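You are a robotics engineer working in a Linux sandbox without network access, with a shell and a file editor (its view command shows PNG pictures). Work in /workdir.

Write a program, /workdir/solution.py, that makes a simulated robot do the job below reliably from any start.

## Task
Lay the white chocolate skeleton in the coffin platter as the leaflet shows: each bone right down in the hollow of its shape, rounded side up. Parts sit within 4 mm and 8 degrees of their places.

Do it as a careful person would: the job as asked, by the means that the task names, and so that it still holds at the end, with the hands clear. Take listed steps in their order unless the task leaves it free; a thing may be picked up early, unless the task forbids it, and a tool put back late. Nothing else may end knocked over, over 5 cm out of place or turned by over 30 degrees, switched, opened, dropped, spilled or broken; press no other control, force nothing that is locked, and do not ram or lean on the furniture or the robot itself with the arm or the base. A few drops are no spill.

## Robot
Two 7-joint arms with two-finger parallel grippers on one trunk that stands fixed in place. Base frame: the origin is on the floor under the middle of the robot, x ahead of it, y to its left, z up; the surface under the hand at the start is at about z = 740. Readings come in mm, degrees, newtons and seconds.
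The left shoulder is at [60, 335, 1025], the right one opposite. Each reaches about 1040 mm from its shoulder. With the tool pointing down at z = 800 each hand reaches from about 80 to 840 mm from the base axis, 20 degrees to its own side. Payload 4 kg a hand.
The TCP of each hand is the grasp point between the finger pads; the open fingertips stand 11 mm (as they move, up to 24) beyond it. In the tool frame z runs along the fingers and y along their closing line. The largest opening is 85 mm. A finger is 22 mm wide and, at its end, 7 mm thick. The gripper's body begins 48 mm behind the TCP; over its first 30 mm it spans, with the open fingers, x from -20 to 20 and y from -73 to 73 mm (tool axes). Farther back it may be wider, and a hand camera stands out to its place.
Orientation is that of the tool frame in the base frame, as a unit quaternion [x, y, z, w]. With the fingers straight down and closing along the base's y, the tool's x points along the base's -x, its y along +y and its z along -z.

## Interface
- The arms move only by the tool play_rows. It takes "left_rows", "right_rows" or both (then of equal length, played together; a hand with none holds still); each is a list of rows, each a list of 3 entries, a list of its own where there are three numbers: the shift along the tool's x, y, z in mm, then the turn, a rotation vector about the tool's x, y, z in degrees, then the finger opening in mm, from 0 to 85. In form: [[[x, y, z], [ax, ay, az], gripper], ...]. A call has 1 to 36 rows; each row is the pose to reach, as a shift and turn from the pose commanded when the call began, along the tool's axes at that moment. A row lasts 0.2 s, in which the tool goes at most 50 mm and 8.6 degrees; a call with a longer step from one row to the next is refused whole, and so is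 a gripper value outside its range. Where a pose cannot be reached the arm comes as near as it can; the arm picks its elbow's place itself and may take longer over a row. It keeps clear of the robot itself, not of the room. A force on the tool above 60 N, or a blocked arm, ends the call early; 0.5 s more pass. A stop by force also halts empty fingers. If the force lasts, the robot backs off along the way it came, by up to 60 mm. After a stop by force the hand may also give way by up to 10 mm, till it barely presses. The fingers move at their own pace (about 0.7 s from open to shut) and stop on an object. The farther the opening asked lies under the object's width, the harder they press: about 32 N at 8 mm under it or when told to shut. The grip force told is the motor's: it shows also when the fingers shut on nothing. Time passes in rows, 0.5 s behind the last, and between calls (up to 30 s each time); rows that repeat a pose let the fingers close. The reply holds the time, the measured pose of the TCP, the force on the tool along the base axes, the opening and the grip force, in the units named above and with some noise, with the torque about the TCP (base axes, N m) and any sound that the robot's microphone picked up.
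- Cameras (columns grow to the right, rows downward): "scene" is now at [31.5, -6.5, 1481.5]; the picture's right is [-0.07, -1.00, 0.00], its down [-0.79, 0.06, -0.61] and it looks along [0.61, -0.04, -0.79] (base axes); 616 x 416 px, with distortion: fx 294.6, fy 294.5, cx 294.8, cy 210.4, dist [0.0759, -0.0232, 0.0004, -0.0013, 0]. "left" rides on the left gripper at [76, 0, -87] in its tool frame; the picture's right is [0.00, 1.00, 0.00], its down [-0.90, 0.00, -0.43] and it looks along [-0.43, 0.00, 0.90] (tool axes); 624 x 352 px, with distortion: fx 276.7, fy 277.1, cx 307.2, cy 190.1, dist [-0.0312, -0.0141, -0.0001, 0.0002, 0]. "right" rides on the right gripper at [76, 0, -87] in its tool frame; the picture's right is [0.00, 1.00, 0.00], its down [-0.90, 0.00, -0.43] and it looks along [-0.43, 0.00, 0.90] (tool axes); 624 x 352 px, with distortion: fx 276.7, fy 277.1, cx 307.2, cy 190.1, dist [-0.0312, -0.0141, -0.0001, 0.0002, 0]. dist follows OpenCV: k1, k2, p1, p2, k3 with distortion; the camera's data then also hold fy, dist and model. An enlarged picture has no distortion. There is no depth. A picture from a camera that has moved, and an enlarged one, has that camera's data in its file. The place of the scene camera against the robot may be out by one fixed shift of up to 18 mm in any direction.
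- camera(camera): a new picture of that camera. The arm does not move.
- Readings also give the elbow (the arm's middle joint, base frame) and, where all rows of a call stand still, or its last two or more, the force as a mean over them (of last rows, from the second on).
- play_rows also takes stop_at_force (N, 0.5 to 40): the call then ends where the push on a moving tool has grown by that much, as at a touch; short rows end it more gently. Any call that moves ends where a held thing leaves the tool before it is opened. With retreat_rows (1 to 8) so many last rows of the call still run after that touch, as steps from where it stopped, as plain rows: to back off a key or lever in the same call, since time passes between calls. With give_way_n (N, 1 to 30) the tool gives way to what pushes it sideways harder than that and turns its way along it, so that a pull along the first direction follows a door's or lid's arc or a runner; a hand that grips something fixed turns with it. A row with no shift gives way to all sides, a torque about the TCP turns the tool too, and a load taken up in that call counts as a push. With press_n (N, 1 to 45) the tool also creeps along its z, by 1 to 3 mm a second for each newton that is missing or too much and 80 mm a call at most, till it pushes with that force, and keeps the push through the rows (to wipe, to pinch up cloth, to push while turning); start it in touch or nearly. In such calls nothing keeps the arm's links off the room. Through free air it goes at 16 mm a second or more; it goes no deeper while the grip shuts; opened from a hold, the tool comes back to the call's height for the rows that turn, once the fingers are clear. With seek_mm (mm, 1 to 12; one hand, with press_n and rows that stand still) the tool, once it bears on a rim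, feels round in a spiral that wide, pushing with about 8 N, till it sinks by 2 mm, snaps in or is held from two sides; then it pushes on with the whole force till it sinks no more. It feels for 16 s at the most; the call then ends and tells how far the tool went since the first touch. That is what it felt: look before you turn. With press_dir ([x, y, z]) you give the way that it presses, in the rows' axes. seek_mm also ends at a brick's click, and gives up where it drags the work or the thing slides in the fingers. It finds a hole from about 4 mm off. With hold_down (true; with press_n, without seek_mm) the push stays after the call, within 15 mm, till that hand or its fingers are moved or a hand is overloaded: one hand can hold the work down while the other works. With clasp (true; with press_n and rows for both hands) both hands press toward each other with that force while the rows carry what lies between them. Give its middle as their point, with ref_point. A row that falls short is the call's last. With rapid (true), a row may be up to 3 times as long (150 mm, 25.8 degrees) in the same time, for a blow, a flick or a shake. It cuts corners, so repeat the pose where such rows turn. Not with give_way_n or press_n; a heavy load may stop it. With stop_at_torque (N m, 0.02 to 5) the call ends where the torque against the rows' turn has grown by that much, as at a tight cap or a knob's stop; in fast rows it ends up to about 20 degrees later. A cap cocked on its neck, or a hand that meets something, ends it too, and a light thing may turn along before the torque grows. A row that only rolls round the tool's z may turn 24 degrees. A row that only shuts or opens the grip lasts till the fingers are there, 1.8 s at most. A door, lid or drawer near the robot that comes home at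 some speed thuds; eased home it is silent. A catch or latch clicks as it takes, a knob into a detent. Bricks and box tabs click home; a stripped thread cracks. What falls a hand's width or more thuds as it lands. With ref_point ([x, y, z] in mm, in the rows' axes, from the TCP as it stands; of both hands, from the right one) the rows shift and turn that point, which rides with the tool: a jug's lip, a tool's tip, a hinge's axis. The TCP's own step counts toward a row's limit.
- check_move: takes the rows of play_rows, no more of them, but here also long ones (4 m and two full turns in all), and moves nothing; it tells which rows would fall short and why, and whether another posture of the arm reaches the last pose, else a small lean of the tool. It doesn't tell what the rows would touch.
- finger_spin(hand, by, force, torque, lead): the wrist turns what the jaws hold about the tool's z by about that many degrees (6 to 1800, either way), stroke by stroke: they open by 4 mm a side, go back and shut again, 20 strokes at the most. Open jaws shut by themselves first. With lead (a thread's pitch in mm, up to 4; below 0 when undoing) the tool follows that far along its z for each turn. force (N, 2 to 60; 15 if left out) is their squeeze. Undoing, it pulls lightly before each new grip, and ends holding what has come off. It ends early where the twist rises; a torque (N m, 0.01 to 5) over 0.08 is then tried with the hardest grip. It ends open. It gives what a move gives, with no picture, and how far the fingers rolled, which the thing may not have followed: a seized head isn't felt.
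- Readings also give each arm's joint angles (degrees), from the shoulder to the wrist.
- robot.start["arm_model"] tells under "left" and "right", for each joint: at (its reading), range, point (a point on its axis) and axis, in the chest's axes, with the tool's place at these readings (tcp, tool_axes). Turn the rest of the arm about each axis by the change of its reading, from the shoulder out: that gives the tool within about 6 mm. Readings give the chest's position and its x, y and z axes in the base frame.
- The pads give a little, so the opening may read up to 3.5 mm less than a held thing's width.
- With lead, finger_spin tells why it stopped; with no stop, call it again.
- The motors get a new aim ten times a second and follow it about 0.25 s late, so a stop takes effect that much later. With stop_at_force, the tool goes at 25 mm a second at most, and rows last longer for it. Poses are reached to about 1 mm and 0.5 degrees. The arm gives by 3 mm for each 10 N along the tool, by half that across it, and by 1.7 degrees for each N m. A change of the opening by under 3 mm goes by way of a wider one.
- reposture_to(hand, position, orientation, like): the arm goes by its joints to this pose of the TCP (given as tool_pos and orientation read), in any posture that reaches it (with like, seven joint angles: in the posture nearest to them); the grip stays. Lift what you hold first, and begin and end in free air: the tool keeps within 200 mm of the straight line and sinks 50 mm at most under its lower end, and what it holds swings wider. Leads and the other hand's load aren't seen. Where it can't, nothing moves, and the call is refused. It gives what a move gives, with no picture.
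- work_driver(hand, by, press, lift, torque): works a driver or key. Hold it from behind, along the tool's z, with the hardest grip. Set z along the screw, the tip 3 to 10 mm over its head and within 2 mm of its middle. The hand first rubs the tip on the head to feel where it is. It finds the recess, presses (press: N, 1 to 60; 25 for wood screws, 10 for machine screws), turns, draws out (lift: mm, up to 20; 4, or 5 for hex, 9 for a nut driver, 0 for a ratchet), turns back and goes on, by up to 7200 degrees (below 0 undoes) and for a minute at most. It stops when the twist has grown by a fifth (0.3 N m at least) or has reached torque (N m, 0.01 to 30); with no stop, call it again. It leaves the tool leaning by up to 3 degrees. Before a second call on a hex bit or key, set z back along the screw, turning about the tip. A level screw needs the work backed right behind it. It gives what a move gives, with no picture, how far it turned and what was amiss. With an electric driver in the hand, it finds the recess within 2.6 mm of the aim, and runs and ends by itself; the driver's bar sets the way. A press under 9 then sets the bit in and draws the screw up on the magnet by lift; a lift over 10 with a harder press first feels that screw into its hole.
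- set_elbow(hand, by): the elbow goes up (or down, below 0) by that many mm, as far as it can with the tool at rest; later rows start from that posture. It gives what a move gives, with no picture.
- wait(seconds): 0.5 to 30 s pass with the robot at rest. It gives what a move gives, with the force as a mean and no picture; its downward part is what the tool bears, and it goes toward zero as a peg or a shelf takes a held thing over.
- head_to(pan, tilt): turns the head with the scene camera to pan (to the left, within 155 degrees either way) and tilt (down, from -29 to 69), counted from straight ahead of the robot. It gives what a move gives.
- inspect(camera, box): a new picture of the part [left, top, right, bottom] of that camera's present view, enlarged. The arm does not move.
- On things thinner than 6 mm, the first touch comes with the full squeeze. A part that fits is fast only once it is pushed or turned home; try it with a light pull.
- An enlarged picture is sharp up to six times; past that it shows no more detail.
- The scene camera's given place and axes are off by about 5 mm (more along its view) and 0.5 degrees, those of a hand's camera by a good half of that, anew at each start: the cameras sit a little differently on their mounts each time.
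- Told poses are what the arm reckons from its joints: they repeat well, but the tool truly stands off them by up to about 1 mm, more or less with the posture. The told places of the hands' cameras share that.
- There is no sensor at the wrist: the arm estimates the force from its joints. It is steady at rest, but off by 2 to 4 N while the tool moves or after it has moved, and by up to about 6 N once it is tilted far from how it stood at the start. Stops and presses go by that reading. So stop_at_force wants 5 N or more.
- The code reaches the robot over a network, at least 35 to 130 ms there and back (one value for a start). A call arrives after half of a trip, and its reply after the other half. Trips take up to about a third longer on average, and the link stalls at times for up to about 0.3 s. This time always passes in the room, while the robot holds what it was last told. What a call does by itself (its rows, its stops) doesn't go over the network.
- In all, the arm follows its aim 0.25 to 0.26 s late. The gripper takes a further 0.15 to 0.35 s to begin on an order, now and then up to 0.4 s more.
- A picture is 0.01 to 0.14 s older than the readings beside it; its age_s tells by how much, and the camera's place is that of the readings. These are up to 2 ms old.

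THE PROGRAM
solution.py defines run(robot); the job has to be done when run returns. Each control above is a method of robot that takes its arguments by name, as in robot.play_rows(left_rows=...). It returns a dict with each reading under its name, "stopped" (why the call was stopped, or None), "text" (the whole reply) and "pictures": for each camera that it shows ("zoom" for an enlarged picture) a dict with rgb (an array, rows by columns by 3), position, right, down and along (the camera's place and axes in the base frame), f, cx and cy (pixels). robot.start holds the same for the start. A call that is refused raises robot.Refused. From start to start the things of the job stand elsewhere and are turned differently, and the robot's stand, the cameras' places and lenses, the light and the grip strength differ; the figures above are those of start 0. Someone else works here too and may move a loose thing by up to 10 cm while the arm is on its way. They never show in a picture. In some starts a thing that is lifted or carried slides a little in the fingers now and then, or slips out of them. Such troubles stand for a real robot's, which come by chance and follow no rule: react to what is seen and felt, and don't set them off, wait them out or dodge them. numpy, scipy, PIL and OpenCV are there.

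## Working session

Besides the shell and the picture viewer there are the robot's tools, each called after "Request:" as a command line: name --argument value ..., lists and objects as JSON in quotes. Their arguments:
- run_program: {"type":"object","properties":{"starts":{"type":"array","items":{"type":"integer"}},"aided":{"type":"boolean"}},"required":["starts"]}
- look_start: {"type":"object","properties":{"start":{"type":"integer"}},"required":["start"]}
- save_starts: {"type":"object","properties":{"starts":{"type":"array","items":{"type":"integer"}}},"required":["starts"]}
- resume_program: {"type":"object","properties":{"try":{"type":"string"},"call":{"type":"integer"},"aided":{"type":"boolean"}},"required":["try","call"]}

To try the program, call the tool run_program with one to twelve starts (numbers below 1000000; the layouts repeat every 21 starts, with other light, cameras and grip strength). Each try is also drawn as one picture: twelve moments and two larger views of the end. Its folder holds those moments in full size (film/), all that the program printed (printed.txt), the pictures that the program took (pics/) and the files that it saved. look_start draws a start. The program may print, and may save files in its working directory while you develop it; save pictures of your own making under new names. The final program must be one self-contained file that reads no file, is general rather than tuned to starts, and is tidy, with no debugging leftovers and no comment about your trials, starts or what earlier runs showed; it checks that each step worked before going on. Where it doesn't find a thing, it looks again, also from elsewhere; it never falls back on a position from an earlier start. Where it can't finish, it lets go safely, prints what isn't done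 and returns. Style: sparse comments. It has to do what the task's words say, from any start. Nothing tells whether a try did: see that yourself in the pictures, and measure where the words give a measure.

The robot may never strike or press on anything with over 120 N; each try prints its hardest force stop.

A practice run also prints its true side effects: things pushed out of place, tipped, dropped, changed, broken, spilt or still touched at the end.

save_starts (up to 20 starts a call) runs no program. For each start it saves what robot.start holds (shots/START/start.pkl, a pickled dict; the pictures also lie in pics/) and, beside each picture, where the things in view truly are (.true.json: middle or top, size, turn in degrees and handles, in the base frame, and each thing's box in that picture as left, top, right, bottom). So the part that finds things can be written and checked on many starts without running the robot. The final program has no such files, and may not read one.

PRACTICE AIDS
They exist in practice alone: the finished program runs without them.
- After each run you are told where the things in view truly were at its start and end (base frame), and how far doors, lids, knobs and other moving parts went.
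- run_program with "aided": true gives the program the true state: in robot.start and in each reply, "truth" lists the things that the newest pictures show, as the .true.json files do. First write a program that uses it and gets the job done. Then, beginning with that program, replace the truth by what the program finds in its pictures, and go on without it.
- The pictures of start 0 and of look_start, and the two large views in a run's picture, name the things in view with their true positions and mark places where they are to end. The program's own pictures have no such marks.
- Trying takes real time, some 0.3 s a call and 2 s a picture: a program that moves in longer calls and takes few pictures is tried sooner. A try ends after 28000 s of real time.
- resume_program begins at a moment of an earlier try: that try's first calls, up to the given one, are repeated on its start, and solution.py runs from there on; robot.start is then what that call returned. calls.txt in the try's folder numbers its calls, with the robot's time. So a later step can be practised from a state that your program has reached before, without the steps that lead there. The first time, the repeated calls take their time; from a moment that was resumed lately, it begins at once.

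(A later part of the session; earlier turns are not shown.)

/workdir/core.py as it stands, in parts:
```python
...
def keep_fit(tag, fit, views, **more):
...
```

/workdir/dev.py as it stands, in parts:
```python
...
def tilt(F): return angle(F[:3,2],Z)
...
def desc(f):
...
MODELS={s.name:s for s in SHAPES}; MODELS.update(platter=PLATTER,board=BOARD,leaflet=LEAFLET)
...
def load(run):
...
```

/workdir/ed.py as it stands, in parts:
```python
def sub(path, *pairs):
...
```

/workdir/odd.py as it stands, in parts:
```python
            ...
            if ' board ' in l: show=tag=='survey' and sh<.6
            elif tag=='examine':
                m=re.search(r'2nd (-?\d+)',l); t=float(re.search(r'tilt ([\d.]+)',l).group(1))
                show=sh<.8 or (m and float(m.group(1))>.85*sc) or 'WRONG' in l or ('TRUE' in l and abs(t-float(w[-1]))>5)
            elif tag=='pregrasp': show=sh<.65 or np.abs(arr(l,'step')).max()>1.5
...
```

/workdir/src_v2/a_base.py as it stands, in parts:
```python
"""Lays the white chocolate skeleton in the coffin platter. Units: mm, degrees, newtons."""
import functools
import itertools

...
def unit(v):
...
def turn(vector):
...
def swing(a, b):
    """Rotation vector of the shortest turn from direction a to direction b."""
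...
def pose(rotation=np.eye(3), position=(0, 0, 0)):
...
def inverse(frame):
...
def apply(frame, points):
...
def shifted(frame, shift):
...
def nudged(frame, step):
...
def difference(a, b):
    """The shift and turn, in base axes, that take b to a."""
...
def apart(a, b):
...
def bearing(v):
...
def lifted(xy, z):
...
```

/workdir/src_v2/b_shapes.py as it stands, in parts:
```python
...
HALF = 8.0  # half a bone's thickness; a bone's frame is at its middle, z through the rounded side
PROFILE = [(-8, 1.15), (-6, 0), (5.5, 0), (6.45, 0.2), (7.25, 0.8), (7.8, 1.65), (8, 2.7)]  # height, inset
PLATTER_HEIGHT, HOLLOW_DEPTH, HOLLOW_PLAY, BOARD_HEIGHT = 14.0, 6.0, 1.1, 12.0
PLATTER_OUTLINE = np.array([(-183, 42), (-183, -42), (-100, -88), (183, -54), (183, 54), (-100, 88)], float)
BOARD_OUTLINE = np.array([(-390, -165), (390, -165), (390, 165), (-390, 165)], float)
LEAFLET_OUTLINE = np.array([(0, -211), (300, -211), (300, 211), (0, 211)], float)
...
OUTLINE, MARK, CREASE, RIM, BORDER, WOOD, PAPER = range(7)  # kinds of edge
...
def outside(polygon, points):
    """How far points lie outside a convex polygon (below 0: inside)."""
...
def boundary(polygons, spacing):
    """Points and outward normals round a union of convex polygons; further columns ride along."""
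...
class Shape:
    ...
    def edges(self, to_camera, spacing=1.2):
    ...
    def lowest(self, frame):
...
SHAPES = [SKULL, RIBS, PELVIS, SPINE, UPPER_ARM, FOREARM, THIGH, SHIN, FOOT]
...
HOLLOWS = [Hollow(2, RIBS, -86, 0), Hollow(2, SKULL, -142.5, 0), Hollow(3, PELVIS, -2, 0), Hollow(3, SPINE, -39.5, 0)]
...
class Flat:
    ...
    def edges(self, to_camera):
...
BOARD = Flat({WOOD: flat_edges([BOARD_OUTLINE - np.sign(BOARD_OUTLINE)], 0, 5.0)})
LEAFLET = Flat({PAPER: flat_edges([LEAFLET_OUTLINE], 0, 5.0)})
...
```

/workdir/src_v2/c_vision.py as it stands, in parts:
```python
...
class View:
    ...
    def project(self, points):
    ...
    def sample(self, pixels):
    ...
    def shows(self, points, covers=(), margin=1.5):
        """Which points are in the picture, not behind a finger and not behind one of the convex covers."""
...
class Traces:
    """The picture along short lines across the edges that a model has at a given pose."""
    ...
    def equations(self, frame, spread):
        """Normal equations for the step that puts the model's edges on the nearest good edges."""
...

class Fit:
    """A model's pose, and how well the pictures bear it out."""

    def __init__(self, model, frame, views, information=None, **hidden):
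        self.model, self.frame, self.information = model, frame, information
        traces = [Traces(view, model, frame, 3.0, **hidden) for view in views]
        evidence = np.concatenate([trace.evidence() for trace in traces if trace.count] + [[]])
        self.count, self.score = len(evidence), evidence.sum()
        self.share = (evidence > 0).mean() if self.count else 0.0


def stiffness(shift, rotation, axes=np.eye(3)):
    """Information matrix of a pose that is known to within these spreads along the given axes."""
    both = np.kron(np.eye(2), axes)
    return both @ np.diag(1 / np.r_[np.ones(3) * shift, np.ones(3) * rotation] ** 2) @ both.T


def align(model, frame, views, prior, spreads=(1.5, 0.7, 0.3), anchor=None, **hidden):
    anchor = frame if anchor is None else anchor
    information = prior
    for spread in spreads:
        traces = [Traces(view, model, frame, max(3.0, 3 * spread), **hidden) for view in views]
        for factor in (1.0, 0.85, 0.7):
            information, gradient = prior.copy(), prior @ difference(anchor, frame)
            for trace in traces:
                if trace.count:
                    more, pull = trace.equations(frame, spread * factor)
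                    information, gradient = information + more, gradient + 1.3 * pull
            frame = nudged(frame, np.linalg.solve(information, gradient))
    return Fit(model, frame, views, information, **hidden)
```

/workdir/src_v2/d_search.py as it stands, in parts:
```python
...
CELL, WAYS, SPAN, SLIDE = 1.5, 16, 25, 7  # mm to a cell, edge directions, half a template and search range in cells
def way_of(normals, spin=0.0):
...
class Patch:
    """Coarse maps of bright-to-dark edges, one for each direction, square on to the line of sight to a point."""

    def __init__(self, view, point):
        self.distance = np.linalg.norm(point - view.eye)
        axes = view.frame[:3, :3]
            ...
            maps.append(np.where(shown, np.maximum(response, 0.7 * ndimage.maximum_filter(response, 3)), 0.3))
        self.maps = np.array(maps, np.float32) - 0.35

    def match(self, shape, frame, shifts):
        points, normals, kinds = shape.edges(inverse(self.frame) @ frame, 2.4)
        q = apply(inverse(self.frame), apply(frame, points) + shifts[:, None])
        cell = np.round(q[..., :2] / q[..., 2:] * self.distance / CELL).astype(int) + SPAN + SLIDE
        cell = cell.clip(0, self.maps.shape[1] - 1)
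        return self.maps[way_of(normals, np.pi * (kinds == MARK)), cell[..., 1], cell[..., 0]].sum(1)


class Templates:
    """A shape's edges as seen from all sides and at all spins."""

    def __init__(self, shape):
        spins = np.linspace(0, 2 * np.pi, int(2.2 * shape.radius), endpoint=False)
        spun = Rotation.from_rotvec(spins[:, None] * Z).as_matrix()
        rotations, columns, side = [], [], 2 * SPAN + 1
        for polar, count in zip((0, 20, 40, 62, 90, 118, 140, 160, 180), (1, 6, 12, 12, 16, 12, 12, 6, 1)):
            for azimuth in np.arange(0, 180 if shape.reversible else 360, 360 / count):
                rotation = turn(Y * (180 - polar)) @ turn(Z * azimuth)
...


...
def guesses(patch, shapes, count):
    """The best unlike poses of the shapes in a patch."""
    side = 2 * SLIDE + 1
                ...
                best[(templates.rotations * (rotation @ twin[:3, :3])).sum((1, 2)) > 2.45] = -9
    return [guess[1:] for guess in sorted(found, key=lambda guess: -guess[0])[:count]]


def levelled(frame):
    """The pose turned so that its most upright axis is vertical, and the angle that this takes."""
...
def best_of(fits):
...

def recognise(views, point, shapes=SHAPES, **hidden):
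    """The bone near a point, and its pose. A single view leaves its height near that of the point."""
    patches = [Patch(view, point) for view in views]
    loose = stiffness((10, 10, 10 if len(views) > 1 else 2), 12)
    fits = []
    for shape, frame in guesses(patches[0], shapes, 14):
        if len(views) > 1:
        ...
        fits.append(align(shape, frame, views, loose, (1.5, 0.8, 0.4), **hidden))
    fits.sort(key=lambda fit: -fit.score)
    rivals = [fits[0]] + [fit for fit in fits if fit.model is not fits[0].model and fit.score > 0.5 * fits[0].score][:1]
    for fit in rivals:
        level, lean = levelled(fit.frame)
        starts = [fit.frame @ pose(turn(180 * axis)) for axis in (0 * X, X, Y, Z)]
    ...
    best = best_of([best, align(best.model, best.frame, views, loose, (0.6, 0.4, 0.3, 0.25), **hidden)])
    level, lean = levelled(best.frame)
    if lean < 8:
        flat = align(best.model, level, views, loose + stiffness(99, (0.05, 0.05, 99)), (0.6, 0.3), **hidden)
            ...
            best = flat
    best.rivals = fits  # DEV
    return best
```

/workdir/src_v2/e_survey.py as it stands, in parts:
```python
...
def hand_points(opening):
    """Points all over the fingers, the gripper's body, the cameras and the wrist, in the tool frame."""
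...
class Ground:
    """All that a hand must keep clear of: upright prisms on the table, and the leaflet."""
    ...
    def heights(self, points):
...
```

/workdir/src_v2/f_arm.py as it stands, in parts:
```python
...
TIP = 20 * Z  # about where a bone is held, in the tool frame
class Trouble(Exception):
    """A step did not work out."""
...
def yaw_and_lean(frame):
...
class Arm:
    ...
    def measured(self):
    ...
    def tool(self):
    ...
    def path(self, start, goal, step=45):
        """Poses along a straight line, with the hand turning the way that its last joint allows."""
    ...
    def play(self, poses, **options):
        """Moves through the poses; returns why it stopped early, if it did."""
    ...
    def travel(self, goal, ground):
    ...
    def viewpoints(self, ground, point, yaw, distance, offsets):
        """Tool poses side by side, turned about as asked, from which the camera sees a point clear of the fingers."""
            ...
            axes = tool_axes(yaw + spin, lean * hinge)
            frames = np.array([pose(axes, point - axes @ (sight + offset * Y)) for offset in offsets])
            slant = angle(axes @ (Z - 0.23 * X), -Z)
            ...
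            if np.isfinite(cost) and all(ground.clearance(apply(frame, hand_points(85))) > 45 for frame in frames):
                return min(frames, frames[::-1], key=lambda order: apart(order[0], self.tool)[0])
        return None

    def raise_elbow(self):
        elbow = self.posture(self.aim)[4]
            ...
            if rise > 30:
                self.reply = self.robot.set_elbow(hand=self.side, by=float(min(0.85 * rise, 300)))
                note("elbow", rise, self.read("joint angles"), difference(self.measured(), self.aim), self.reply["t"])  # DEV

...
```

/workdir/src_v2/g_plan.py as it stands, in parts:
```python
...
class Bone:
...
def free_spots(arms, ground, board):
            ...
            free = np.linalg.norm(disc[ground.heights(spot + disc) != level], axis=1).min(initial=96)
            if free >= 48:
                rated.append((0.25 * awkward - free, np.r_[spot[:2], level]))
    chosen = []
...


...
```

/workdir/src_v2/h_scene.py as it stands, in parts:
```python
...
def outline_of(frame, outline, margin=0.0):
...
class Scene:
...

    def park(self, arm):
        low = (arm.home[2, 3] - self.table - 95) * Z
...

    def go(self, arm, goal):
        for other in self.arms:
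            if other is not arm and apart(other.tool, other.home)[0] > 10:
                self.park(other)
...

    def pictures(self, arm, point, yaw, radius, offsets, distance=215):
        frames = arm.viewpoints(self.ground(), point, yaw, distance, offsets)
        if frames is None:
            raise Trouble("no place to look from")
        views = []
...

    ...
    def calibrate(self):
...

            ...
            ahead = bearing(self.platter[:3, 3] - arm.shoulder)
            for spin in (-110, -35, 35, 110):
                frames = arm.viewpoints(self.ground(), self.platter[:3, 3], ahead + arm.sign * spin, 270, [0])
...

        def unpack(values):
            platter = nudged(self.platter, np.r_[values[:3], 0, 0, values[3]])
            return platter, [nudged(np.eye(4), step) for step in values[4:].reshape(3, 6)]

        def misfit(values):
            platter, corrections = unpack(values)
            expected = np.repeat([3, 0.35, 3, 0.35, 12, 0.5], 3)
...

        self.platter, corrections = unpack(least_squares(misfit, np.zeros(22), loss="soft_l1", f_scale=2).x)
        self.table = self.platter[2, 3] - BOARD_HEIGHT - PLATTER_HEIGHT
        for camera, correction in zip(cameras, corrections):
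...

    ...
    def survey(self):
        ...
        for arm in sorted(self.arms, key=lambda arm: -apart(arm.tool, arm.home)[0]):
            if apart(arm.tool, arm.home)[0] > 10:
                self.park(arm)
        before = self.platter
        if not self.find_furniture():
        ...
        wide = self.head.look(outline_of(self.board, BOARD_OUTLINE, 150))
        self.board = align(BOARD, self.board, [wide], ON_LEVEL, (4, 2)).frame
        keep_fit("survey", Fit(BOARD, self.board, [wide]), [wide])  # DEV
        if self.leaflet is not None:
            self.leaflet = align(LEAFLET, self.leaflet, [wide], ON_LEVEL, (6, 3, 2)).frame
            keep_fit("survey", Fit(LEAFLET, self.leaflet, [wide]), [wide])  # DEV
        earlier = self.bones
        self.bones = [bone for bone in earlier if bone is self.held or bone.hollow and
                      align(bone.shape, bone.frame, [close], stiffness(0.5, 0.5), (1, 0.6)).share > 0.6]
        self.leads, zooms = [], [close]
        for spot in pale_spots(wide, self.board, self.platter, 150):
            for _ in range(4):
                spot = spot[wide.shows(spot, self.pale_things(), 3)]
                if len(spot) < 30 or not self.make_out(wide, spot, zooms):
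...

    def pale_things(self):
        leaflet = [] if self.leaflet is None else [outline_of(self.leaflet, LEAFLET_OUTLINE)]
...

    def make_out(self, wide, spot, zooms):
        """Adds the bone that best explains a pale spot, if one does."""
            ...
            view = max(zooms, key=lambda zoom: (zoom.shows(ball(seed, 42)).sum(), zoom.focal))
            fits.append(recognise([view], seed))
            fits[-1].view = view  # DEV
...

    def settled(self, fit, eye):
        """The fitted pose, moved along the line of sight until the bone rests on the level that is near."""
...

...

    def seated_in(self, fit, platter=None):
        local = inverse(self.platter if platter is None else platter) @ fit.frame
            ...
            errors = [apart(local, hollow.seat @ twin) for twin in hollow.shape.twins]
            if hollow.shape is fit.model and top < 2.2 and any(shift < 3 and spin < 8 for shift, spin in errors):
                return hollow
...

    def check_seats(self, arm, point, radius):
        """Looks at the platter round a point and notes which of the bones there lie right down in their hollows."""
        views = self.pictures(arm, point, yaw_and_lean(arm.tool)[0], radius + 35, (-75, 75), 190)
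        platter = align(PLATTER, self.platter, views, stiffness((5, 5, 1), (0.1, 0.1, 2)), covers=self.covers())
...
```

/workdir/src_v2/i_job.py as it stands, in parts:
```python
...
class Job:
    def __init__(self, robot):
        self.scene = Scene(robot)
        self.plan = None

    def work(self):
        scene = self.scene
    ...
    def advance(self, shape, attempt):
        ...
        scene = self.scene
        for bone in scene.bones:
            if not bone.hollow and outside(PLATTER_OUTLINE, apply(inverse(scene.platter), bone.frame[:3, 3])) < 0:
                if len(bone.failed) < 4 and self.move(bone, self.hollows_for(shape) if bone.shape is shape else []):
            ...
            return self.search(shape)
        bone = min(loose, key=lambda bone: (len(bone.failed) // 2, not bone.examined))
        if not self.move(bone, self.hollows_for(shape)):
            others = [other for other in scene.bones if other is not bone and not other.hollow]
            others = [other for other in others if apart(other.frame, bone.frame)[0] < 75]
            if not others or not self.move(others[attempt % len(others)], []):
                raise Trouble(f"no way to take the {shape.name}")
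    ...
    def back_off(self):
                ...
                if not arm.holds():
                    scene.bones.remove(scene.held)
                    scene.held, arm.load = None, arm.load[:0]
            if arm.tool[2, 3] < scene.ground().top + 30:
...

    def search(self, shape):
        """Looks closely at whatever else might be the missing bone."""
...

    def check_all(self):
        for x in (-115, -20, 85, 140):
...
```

```bash
cd /workdir && python3 - <<'E'
from ed import sub
sub('c_vision.py',('class Fit:',None),'''class Fit:
    """A model's pose, and how well the pictures bear it out."""

    def __init__(self, model, frame, traces, information):
        self.model, self.frame, self.information = model, frame, information
        evidence = np.concatenate([trace.evidence() for trace in traces if trace.count] + [[]])
        self.count, self.score = len(evidence), evidence.sum()
        self.share = (evidence > 0).mean() if self.count else 0.0


def stiffness(shift, rotation, axes=np.eye(3)):
    """Information matrix of a pose that is known to within these spreads along the given axes."""
    both = np.kron(np.eye(2), axes)
    return both @ np.diag(1 / np.r_[np.ones(3) * shift, np.ones(3) * rotation] ** 2) @ both.T


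def align(model, frame, views, prior, spreads=(1.5, 0.7, 0.3), **hidden):
    """Draws a model's edges onto those in the pictures. Each of several cameras may stand a little off its place."""
    anchor, size = frame, 6 + 3 * len(views)
    slips, firmness = np.zeros((len(views), 3)), 0.1 ** -2 if len(views) > 1 else 1e8

    def trace_all(reach):
        return [Traces(view, model, shifted(frame, slip), reach, **hidden) for view, slip in zip(views, slips)]

    for spread in spreads:
        traces = trace_all(max(3.0, 3 * spread))
        for factor in (1.0, 0.85, 0.7):
            information = firmness * np.eye(size)
            information[:6, :6] = prior
            gradient = np.r_[prior @ difference(anchor, frame), -firmness * slips.ravel()]
            for index, trace in enumerate(traces):
                if trace.count:
                    more, pull = trace.equations(shifted(frame, slips[index]), spread * factor)
                    link = np.eye(6, size)
                    link[:3, 6 + 3 * index:9 + 3 * index] = np.eye(3)
                    information, gradient = information + link.T @ more @ link, gradient + 1.3 * pull @ link
            step = np.linalg.solve(information, gradient)
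            frame, slips = nudged(frame, step[:6]), slips + step[6:].reshape(-1, 3)
    return Fit(model, frame, trace_all(3.0), information[:6, :6])


''')
sub('d_search.py',
"    def __init__(self, view, point):\n","    def __init__(self, view, point, known=()):\n",
('        self.maps = np.array(maps, np.float32) - 0.35','class Templates'),'''        self.maps = np.array(maps, np.float32) - 0.35
        for bone in known:
            if np.linalg.norm(bone.frame[:3, 3] - point) < 90:
                explained = np.zeros(self.maps.shape, bool)
                explained[self.cells(bone.shape, bone.frame, np.zeros((1, 3)))] = True
                self.maps[ndimage.maximum_filter(explained, 3, mode="wrap") & (self.maps > 0)] = 0

    def cells(self, shape, frame, shifts):
        points, normals, kinds = shape.edges(inverse(self.frame) @ frame, 2.4)
        q = apply(inverse(self.frame), apply(frame, points) + shifts[:, None])
        cell = np.round(q[..., :2] / q[..., 2:] * self.distance / CELL).astype(int) + SPAN + SLIDE
        cell = cell.clip(0, self.maps.shape[1] - 1)
        return way_of(normals, np.pi * (kinds == MARK)), cell[..., 1], cell[..., 0]

    def match(self, shape, frame, shifts):
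        return self.maps[self.cells(shape, frame, shifts)].sum(1)


''',
"    return [guess[1:] for guess in sorted(found, key=lambda guess: -guess[0])[:count]]","    return sorted(found, key=lambda guess: -guess[0])[:count]",
'    """The best unlike poses of the shapes in a patch."""','    """The best unlike poses of the shapes in a patch, as score, shape and pose."""',
"def recognise(views, point, shapes=SHAPES, **hidden):","def recognise(views, point, shapes=SHAPES, known=(), **hidden):",
"Patch(view, point) for","Patch(view, point, known) for",
"    for shape, frame in guesses(","    for _, shape, frame in guesses(",
"    fits.sort(key=lambda fit: -fit.score)\n","    fits.sort(key=lambda fit: (any(apart(fit.frame, bone.frame)[0] < 9 for bone in known), -fit.score))\n",
"    for fit in rivals:\n","    fits = fits[:1]\n    for fit in rivals:\n",
"    rivals = [fits[0]] + [fit for fit in fits if fit.model is not fits[0].model and fit.score > 0.5 * fits[0].score][:1]\n",
"    rivals = fits[:1] + [fit for fit in fits if fit.model is not fits[0].model and 0.5 < fit.score / fits[0].score <= 1][:1]\n".replace("0.5 < fit.score / fits[0].score <= 1","fit.score <= fits[0].score < 2 * fit.score"),
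("    level, lean = levelled(best.frame)\n",None),'''    best.rivals = fits  # DEV
    return best


def squared_up(fit, views, **hidden):
    """The nearest fit with the bone's faces either level or upright."""
    normal = fit.frame[:3, 2]
    lying = abs(normal[2]) > 0.7
    start = nudged(fit.frame, np.r_[0, 0, 0, swing(normal, unit(normal * (Z if lying else X + Y)))])
    prior = stiffness(10, (0.05 if lying else 12, 0.05, 12), turn(bearing(normal) * Z))
    return align(fit.model, start, views, prior, (1.2, 0.6, 0.3, 0.3), **hidden)


def side_vote(fit, views):
    """Above 0 where the pictures bear out which face is the flat one: it alone meets the walls in a crisp line."""
    outline, normals = boundary(fit.model.outline(-PROFILE[0][1]), 1.0)
    vote = 0.0
    for view in views:
        eye = apply(inverse(fit.frame), view.eye)
        side = np.sign(eye[2])
        points, outward = lifted(outline, side * HALF), lifted(normals, 0)
        rays = unit(eye - points)
        seen = ((rays * outward).sum(1) > 0.2) & (side * rays[:, 2] > 0.35) & view.shows(apply(fit.frame, points))
        if seen.sum() < 10:
            continue
        along = np.cross(outward[seen], Z)
        lines = points[seen, None] + np.arange(-2.5, 2.51, 0.1)[:, None] * unit(np.cross(rays[seen], along))[:, None]
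        light = sum(view.sample(view.project(apply(fit.frame, lines + beside * along[:, None]))).mean(-1)
                    for beside in (-0.35, 0, 0.35)) / 3
        steps = np.abs(light[:, :-6] - light[:, 6:])
        crisp = (steps[:, 7:-7] - np.maximum(steps[:, :-14], steps[:, 14:]))[:, 6:-6].max(1)
        vote += side * (0.14 * np.ptp(light[:, 8:-8], axis=1) - crisp).sum()
    return vote


''')
sub('g_plan.py',"rated.append((0.25 * awkward - free,","rated.append((0.25 * awkward - free + 30 * (level < board[2, 3] - 1),",
"            if free >= 48:","            if free >= 48 and level < board[2, 3] + 1:")
sub('f_arm.py',
"sight + offset * Y)) for offset in offsets])","sight + (*offset, 0))) for offset in offsets])",
"    def raise_elbow(self):",'''    def unwind(self):
        """Goes home by the joints, out of whatever posture the arm is in."""
        self.play(self.path(self.tool, shifted(self.tool, (self.home[2, 3] - 40 - self.tool[2, 3]) * Z)))
        try:
            self.reply = self.robot.reposture_to(
                hand=self.side, position=self.home[:3, 3].tolist(), like=[-35, 7, 0, 108, 0, 65, 75],
                orientation=Rotation.from_matrix(self.home[:3, :3]).as_quat().tolist())
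        except self.robot.Refused as refusal:
            raise Trouble(refusal) from refusal
        self.aim = self.measured()

    def raise_elbow(self):''',
'''                self.reply = self.robot.set_elbow(hand=self.side, by=float(min(0.85 * rise, 300)))
''','''                with contextlib.suppress(self.robot.Refused):
                    self.reply = self.robot.set_elbow(hand=self.side, by=float(min(0.85 * rise, 300)))
''')
sub('a_base.py',"import functools\n","import contextlib\nimport functools\n")
sub('h_scene.py',
('    def park(self','    def go(self'),'''    def seated(self):
        return [bone for bone in self.bones if bone.hollow]

    def loose(self):
        return [bone for bone in self.bones if not bone.hollow and bone is not self.held]

    def surplus(self, shape):
        return sum(bone.shape is shape for bone in self.bones) - sum(hollow.shape is shape for hollow in HOLLOWS)

    def over_platter(self, point):
        return outside(PLATTER_OUTLINE, apply(inverse(self.platter), point)) < 0

    def park(self, arm):
        """Takes an arm out of the head's view; one that holds a bone waits low over a corner of the board."""
        if len(arm.load):
            corner = min(outline_of(self.board, BOARD_OUTLINE, -40), key=lambda point: np.linalg.norm(point - arm.shoulder))
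            arm.travel(pose(arm.home[:3, :3], corner + 85 * Z), self.ground())
        elif apart(arm.tool, arm.home)[0] > 10:
            try:
                arm.travel(arm.home, self.ground())
            except Trouble:
                arm.unwind()

''',
"if other is not arm and apart(other.tool, other.home)[0] > 10:","if other is not arm:",
('            for spin in (-110','        def unpack'),'''            for spin in (-100, 0, 100):
                yaw = ahead + arm.sign * spin
                for frame in arm.viewpoints(self.ground(), self.platter[:3, 3], yaw, 260, [(0, -100), (0, 100)]):
                    with contextlib.suppress(Trouble):
                        self.go(arm, frame)
                    sight(arm)

''',
"        if frames is None:\n            raise","        if not frames:\n            raise",
"values[4:].reshape(3, 6)]","values[4:22].reshape(3, 6)], values[22:].reshape(3, 3)",
('            platter, corrections = unpack(values)','        self.table = self.platter'),'''            platter, corrections, strays = unpack(values)
            expected = np.repeat([3, 0.35, 3, 0.35, 12, 0.5, 0.6, 0.6, 0.6], 3)
            errors = [weights @ difference(told @ corrections[index] @ seen, shifted(platter, strays[index]))
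                      for index, told, seen, weights in sightings]
            return np.concatenate(errors + [values[4:] / expected, [values[2] / 0.3]])

        self.platter, corrections, _ = unpack(least_squares(misfit, np.zeros(31), loss="soft_l1", f_scale=2).x)
''',
'''            if apart(arm.tool, arm.home)[0] > 10:
                self.park(arm)
''','''            self.park(arm)
''',
('        self.board = align(BOARD, self.board, [wide]','        self.leads, zooms'),'''        self.board = align(BOARD, self.board, [wide], ON_LEVEL, (4, 2)).frame
        keep_fit("survey", align(BOARD, self.board, [wide], ON_LEVEL, (1,)), [wide])  # DEV
        if self.leaflet is not None:
            self.leaflet = align(LEAFLET, self.leaflet, [wide], ON_LEVEL, (6, 3, 2)).frame
            keep_fit("survey", align(LEAFLET, self.leaflet, [wide], ON_LEVEL, (1,)), [wide])  # DEV
        earlier = self.bones
        unseen = [bone for bone in self.loose() if not wide.shows(bone.frame[None, :3, 3], self.hands())[0]]
        self.bones = [bone for bone in earlier if bone is self.held or bone in unseen or self.still_in(close, bone)]
''',
"spot = spot[wide.shows(spot, self.pale_things(), 3)]","spot = spot[wide.shows(spot, self.pale_things() + self.hands(), 3)]",
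('    def pale_things(self)','    def make_out'),'''    def still_in(self, view, bone):
        if not bone.hollow:
            return False
        top = apply(bone.frame, lifted(boundary(bone.shape.outline(-3), 3.0)[0], HALF))
        rim = apply(self.platter, lifted(boundary([0.95 * PLATTER_OUTLINE], 10.0)[0], 0))
        pale, dark = (view.sample(view.project(points[None]))[0, :, 1] for points in (top, rim))
        return np.mean(pale > np.median(dark) + 0.5) > 0.7

    def hands(self):
        return [apply(arm.tool, np.vstack([hand_points(85), arm.load])) for arm in self.arms]

    def pale_things(self):
        return self.covers(self.held) + ([] if self.leaflet is None else [outline_of(self.leaflet, LEAFLET_OUTLINE)])

''',
"fits.append(recognise([view], seed))","fits.append(recognise([view], seed, known=self.seated() + self.loose()))",
('    def settled(self','    def seated_in'),'''    def identify(self, views, place, shapes=SHAPES):
        """The bone near a place in several pictures, at rest on what is under it; None if there is none."""
        floor = self.platter[2, 3] + 0.5 if self.over_platter(place) else None
        fit = recognise(views, place, shapes, self.seated(), floor=floor)
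        keep_fit("recognise", fit, views)  # DEV
        others = [bone for bone in self.seated() + self.loose() if np.linalg.norm(bone.frame[:3, 3] - place) > 11]
        under = Ground(self.table, self.board, self.platter, None, others).heights(apply(fit.frame, fit.model.skin))
        square = squared_up(fit, views, floor=floor)
        if square.score > (0.7 if np.ptp(under) == 0 and floor is None else 0.96) * fit.score:
            fit = square
        if not fit.model.marks and side_vote(fit, views) < 0:
            score, share = fit.score, fit.share
            fit = align(fit.model, fit.frame @ pose(turn(180 * X)), views, stiffness(2, 0.5), (0.6, 0.3), floor=floor)
            fit.score, fit.share = score, share
        keep_fit("examine", fit, views, vote=side_vote(fit, views))  # DEV
        levels = self.table + np.cumsum([0, BOARD_HEIGHT, PLATTER_HEIGHT - HOLLOW_DEPTH, HOLLOW_DEPTH])
        drop = min(levels - fit.model.lowest(fit.frame), key=abs)
        if abs(drop) < 2.5:
            ray = fit.frame[:3, 3] - np.mean([view.eye for view in views], axis=0)
            fit.frame = shifted(fit.frame, ray * drop / ray[2])
        return fit if fit.share > 0.7 else None

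    def examine(self, arm, point, yaw):
        """Looks at a place from three sides; returns the bone that lies there, if any."""
        near = [bone for bone in self.loose() if 1 < np.linalg.norm(bone.frame[:3, 3] - point) < 70]
        radius = max([46] + [np.linalg.norm(bone.frame[:3, 3] - point) + 0.7 * bone.shape.radius for bone in near])
        first, middle, last = self.pictures(arm, point, yaw, radius, [(15, -100), (-45, 0), (15, 100)])
        views = [middle, first, last]
        fit = self.identify(views, point)
        if fit and abs(fit.frame[2, 2]) < 0.6:
            across = yaw + (bearing(fit.frame[:3, 2]) - yaw) % 180 - 90
            sides = self.pictures(arm, fit.frame[:3, 3], across, fit.model.radius + 10, [(0, -130), (0, 130)], 185)
            fit = self.identify(views + sides, point) or fit
        self.board = align(BOARD, self.board, views, stiffness((0.3, 0.3, 0.01), 0.003), (2, 1), covers=self.covers()).frame
        for bone in near:
            neighbour = self.identify(views, bone.frame[:3, 3])
            if neighbour:
                self.record(neighbour, bone.frame[:3, 3])
        if not fit:
            self.blanks.append(point)
        return fit and self.record(fit, point)

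    def record(self, fit, place):
        same = [bone for bone in self.bones
                if min(np.linalg.norm(bone.frame[:3, 3] - point) for point in (place, fit.frame[:3, 3])) < 9]
        bone = same[0] if same else Bone(fit.model, fit.frame)
        self.bones = [other for other in self.bones if other not in same] + [bone]
        bone.shape, bone.frame, bone.hollow, bone.examined = fit.model, fit.frame, self.seated_in(fit), True
        return bone

    def comb(self, arm, point, shapes):
        """Tries the shapes all round a point, also on top of other bones; returns where one of them lies, if it does."""
        first, middle, last = self.pictures(arm, point, yaw_and_lean(arm.tool)[0], 105, [(0, -90), (-30, 0), (0, 90)], 250)
        found = []
        for offset in itertools.product(range(-80, 81, 20), repeat=2):
            if np.hypot(*offset) < 95:
                found += guesses(Patch(middle, point + (*offset, 0), self.seated() + self.loose()), shapes, 1)
        places = []
        for _, _, frame in sorted(found, key=lambda guess: -guess[0]):
            if all(np.linalg.norm(frame[:3, 3] - place) > 12 for place in places):
                places.append(frame[:3, 3])
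        fits = [self.identify([middle, first, last], place, shapes) for place in places[:6]]
        fits = [fit for fit in fits if fit and all(apart(fit.frame, bone.frame)[0] > 9 for bone in self.bones)]
        return best_of(fits).frame[:3, 3] if fits else None

''',
"top < 2.2 and","top < 2.5 and",
"radius + 35, (-75, 75), 190)","radius + 35, [(0, -85), (0, 85)], 190)")
sub('f_arm.py',"return min(frames, frames[::-1], key=lambda order: apart(order[0], self.tool)[0])\n        return None","return list(min(frames, frames[::-1], key=lambda order: apart(order[0], self.tool)[0]))\n        return []")
sub('i_job.py',
("        for bone in scene.bones:\n            if not bone.hollow and outside","        bone = min(loose"),'''        if self.lost is not None and len(scene.bones) < len(HOLLOWS):
            self.search([other for other in SHAPES if scene.surplus(other) < 0])
        self.lost = None
        for bone in scene.loose():
            if scene.over_platter(bone.frame[:3, 3]) and len(bone.failed) < 4:
                if self.move(bone, self.hollows_for(shape) if bone.shape is shape else []):
                    return
        loose = [bone for bone in scene.loose() if bone.shape is shape]
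        if not loose:
            if not self.search([shape], thorough=attempt % 3 == 0):
                raise Trouble(f"no {shape.name} was found")
            return
''',
'''            others = [other for other in scene.bones if other is not bone and not other.hollow]
            others = [other for other in others if apart(other.frame, bone.frame)[0] < 75]
''','''            others = [other for other in scene.loose() if other is not bone and apart(other.frame, bone.frame)[0] < 75]
''',
"        self.plan = None\n","        self.plan = None\n        self.lost = None  # where a bone last left the fingers unasked\n",
"                    scene.bones.remove(scene.held)\n","                    self.lost = apply(arm.tool, TIP)\n                    scene.bones.remove(scene.held)\n",
('    def search(self','    def check_all'),'''    def places_to_search(self, shapes, thorough):
        scene = self.scene
        doubtful = [bone for bone in scene.loose() if not bone.examined]
        yield from [bone.frame[:3, 3] for bone in doubtful if scene.surplus(bone.shape) > 0] + scene.leads
        areas = [apply(scene.platter, np.array([x, 0, 14])) for x in (-120, 0, 120)]
        if self.lost is not None:
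            areas.sort(key=lambda area: np.linalg.norm(area - self.lost))
            areas.insert(0, np.r_[self.lost[:2], scene.ground().heights(self.lost[None])[0] + HALF])
        if thorough:
            areas += [apply(scene.board, np.array([x, y, 2])) for x in range(-455, 456, 130) for y in (-195, -65, 65, 195)]
        for index, area in enumerate(areas):
            with contextlib.suppress(Trouble):
                yield scene.comb(self.nearest_arm(area), area, shapes)
            if index == 2:
                yield from [bone.frame[:3, 3] for bone in scene.loose() if not bone.examined]

    def search(self, shapes, thorough=False):
        """Looks closely wherever a missing bone might be; tells whether one has turned up."""
        scene = self.scene
        before = sum(scene.surplus(shape) for shape in shapes)
        for point in self.places_to_search(shapes, thorough):
            if point is not None:
                arm = self.nearest_arm(point)
                with contextlib.suppress(Trouble):
                    scene.examine(arm, point, yaw_and_lean(arm.tool)[0])
                if sum(scene.surplus(shape) for shape in shapes) > before:
                    return True
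        return False

''')
E
sed -i "s/elif tag=='examine':/elif tag=='examine':\n                vote=float(re.search(r'vote (-?[\\\\d.]+)',l).group(1)) if 'vote' in l and ('upper' in l or 'thigh' in l) else 9/; s/show=sh<.8 or (m and/show=vote<2 or sh<.8 or (m and/" odd.py
./build.sh lim2.py && cat > t10.py <<'E'
from dev import *
def scene_of(V,F,upto=10**9):
    s=Scene.__new__(Scene); s.bones=[]; s.held=None; s.blanks=[]; s.leads=[]
    for f in F:
        if f['tag']=='survey' and f['views'][0]<upto: setattr(s,f['name'],f['frame'])
        if f['tag']=='check' and f['views'][0]<upto and f['name']!='platter' and all(apart(b.frame,f['frame'])[0]>9 for b in s.bones):
            b=Bone(MODELS[f['name']],f['frame']); b.hollow=HOLLOWS[0]; s.bones.append(b)
    s.table=s.platter[2,3]-26
    return s
if __name__=='__main__':
  import sys,core
  rng=np.random.default_rng(0)
  for run in sys.argv[1:]:
    V,F=load(run); false=[]; sh=[]
    for f in F:
        if f['tag']=='examine' and f['name']!='board':
            s=scene_of(V,F,f['views'][0]); vs=[V[n] for n in f['views']]; s.bones=[b for b in s.bones if apart(b.frame,f['frame'])[0]>9]
            t=min([t for t in vs[0].truth if 'choc' in t['name']],key=lambda t:np.linalg.norm(t['centre']-f['frame'][:3,3]))
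            g=s.identify(vs,f['frame'][:3,3]+rng.uniform(-4,4,3))
            if g: sh.append(round(float(g.share),2))
            if not g or g.share<.85 or abs(tilt(g.frame)-t['tilt'])>3 or g.model.name not in t['name']: print(f['views'],g and desc(g),g and round(side_vote(g,vs),1),t['name'],t['centre'],t['tilt'])
            p=f['frame'][:3,3]+vs[0].tool[:3,1]*65*rng.choice([-1,1])
            if min(np.linalg.norm(t['centre']-p) for t in vs[0].truth)>45: g=recognise(vs,p); false.append((round(float(g.share),2),round(g.score)))
    print(run,sorted(sh),'false',sorted(false)[-6:])
E
(python3 t10.py 010_start11 010_start16 > o1.txt 2>&1 & python3 t10.py 010_start19 > o2.txt 2>&1; wait); cat o1.txt o2.txt
```

```text
[52, 51, 53] upper [450.6 124.8 748.1] y-88.6 T180.0 sc307/530 sh0.79 4.8 chocolate upper arm bone [450.0, 124.0, 748.0] 180
[57, 56, 58] upper [381.3   5.6 748.4] y-60.1 T90.0 sc270/461 sh0.85 0.0 chocolate upper arm bone [380.0, 5.0, 748.0] 90
[111, 110, 112] thigh [645.2 192.4 760.1] y64.3 T0.0 sc318/445 sh0.85 8.6 chocolate thigh bone [644.0, 192.0, 760.0] 0
010_start11 [0.79, 0.85, 0.85, 0.87, 0.89, 0.93, 0.94, 0.94, 0.95, 0.95, 0.96, 0.96, 0.96, 0.97, 0.97, 0.98, 0.98, 0.99] false [(0.23, -132), (0.25, -119), (0.28, -84), (0.32, -61), (0.45, 45), (0.48, -21)]
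010_start16 [0.87, 0.89, 0.9, 0.9, 0.91, 0.91, 0.91, 0.93, 0.95, 0.95, 0.96, 0.97, 0.97, 0.98, 0.99, 0.99] false [(0.33, -75), (0.37, -78), (0.38, -49), (0.46, -13), (0.5, 15), (0.64, 61)]
[93, 92, 94] upper [379.6 -27.  749.4] y-50.4 T99.0 sc231/313 sh0.89 | 2nd upper T84 220 0.0 chocolate upper arm bone [380.0, -27.0, 748.0] 90
[148, 147, 149] foot [471.1  41.8 749.5] y-98.0 T79.3 sc116/227 sh0.78 | 2nd foot T80 115 0.0 chocolate foot [473.0, 42.0, 748.0] 90
[154, 153, 155] None None chocolate foot [377.0, 10.0, 748.0] 0
[162, 161, 163] thigh [667.6 -94.5 769.7] y89.3 T7.9 sc200/289 sh0.90 | 2nd thigh T176 27 6.4 chocolate thigh bone [669.0, -94.0, 768.0] 0
[177, 176, 178] thigh [667.6 -94.4 769.3] y89.4 T6.6 sc227/290 sh0.94 | 2nd thigh T175 34 7.1 chocolate thigh bone [669.0, -94.0, 768.0] 0
[180, 179, 181] foot [ 611.9 -380.8  760.1] y114.8 T0.0 sc152/315 sh0.76 1.1 chocolate foot [612.0, -381.0, 760.0] 0
[190, 189, 191] foot [375.8   9.8 748.1] y37.5 T0.0 sc192/317 sh0.84 2.4 chocolate foot [377.0, 10.0, 748.0] 0
[197, 196, 198] thigh [667.5 -94.6 769.7] y89.3 T8.3 sc208/287 sh0.91 | 2nd thigh T173 23 6.4 chocolate thigh bone [669.0, -94.0, 768.0] 0
[203, 202, 204] foot [376.    9.6 748.1] y36.7 T0.0 sc143/318 sh0.72 2.5 chocolate foot [377.0, 10.0, 748.0] 0
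[210, 209, 211] thigh [667.5 -94.4 769.5] y89.4 T7.7 sc229/293 sh0.92 | 2nd thigh T177 47 7.5 chocolate thigh bone [669.0, -94.0, 768.0] 0
[216, 215, 217] foot [375.8   9.8 748.1] y36.7 T0.0 sc196/318 sh0.83 2.6 chocolate foot [377.0, 10.0, 748.0] 0
010_start19 [0.72, 0.76, 0.78, 0.83, 0.84, 0.86, 0.86, 0.86, 0.86, 0.87, 0.88, 0.89, 0.89, 0.89, 0.9, 0.9, 0.9, 0.91, 0.91, 0.92, 0.92, 0.92, 0.93, 0.93, 0.93, 0.93, 0.94, 0.94, 0.94, 0.94, 0.94, 0.95, 0.96, 0.97, 0.97, 0.97, 0.98, 0.99] false [(0.35, -44), (0.42, -73), (0.46, -44), (0.49, 26), (0.5, 10), (0.54, 62)]
```

```bash
cd /workdir && ls && cat build.sh && wc -l src/*
```

```text
build.sh
core.py
dev.py
devlog.py
ed.py
explib.py
fits006.pkl
lim.py
lim2.py
mont.py
o1.txt
o2.txt
odd.py
pics
runs
shots
show.py
solution.py
src
src_v1
src_v2
start0
summ.py
t1.py
t10.py
t2.py
t3.py
t4.py
t5.py
t6.py
t7.py
t8.py
t9.py
#!/bin/bash
# build.sh        -> development solution.py (logs to dbg.txt, views.pkl) and core.py
# build.sh final  -> clean solution.py
cd /workdir; cat src/[a-i]_*.py devlog.py > core.py
if [ "$1" = final ]; then cat src/[a-i]_*.py | grep -v '# DEV$' > solution.py
else (cat core.py; echo '_log["on"] = True'; cat "$@" /dev/null) > solution.py; fi
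   82 src/a_base.py
  230 src/b_shapes.py
  157 src/c_vision.py
  159 src/d_search.py
  125 src/e_survey.py
  235 src/f_arm.py
  200 src/g_plan.py
  298 src/h_scene.py
  275 src/i_job.py
 1761 total
```

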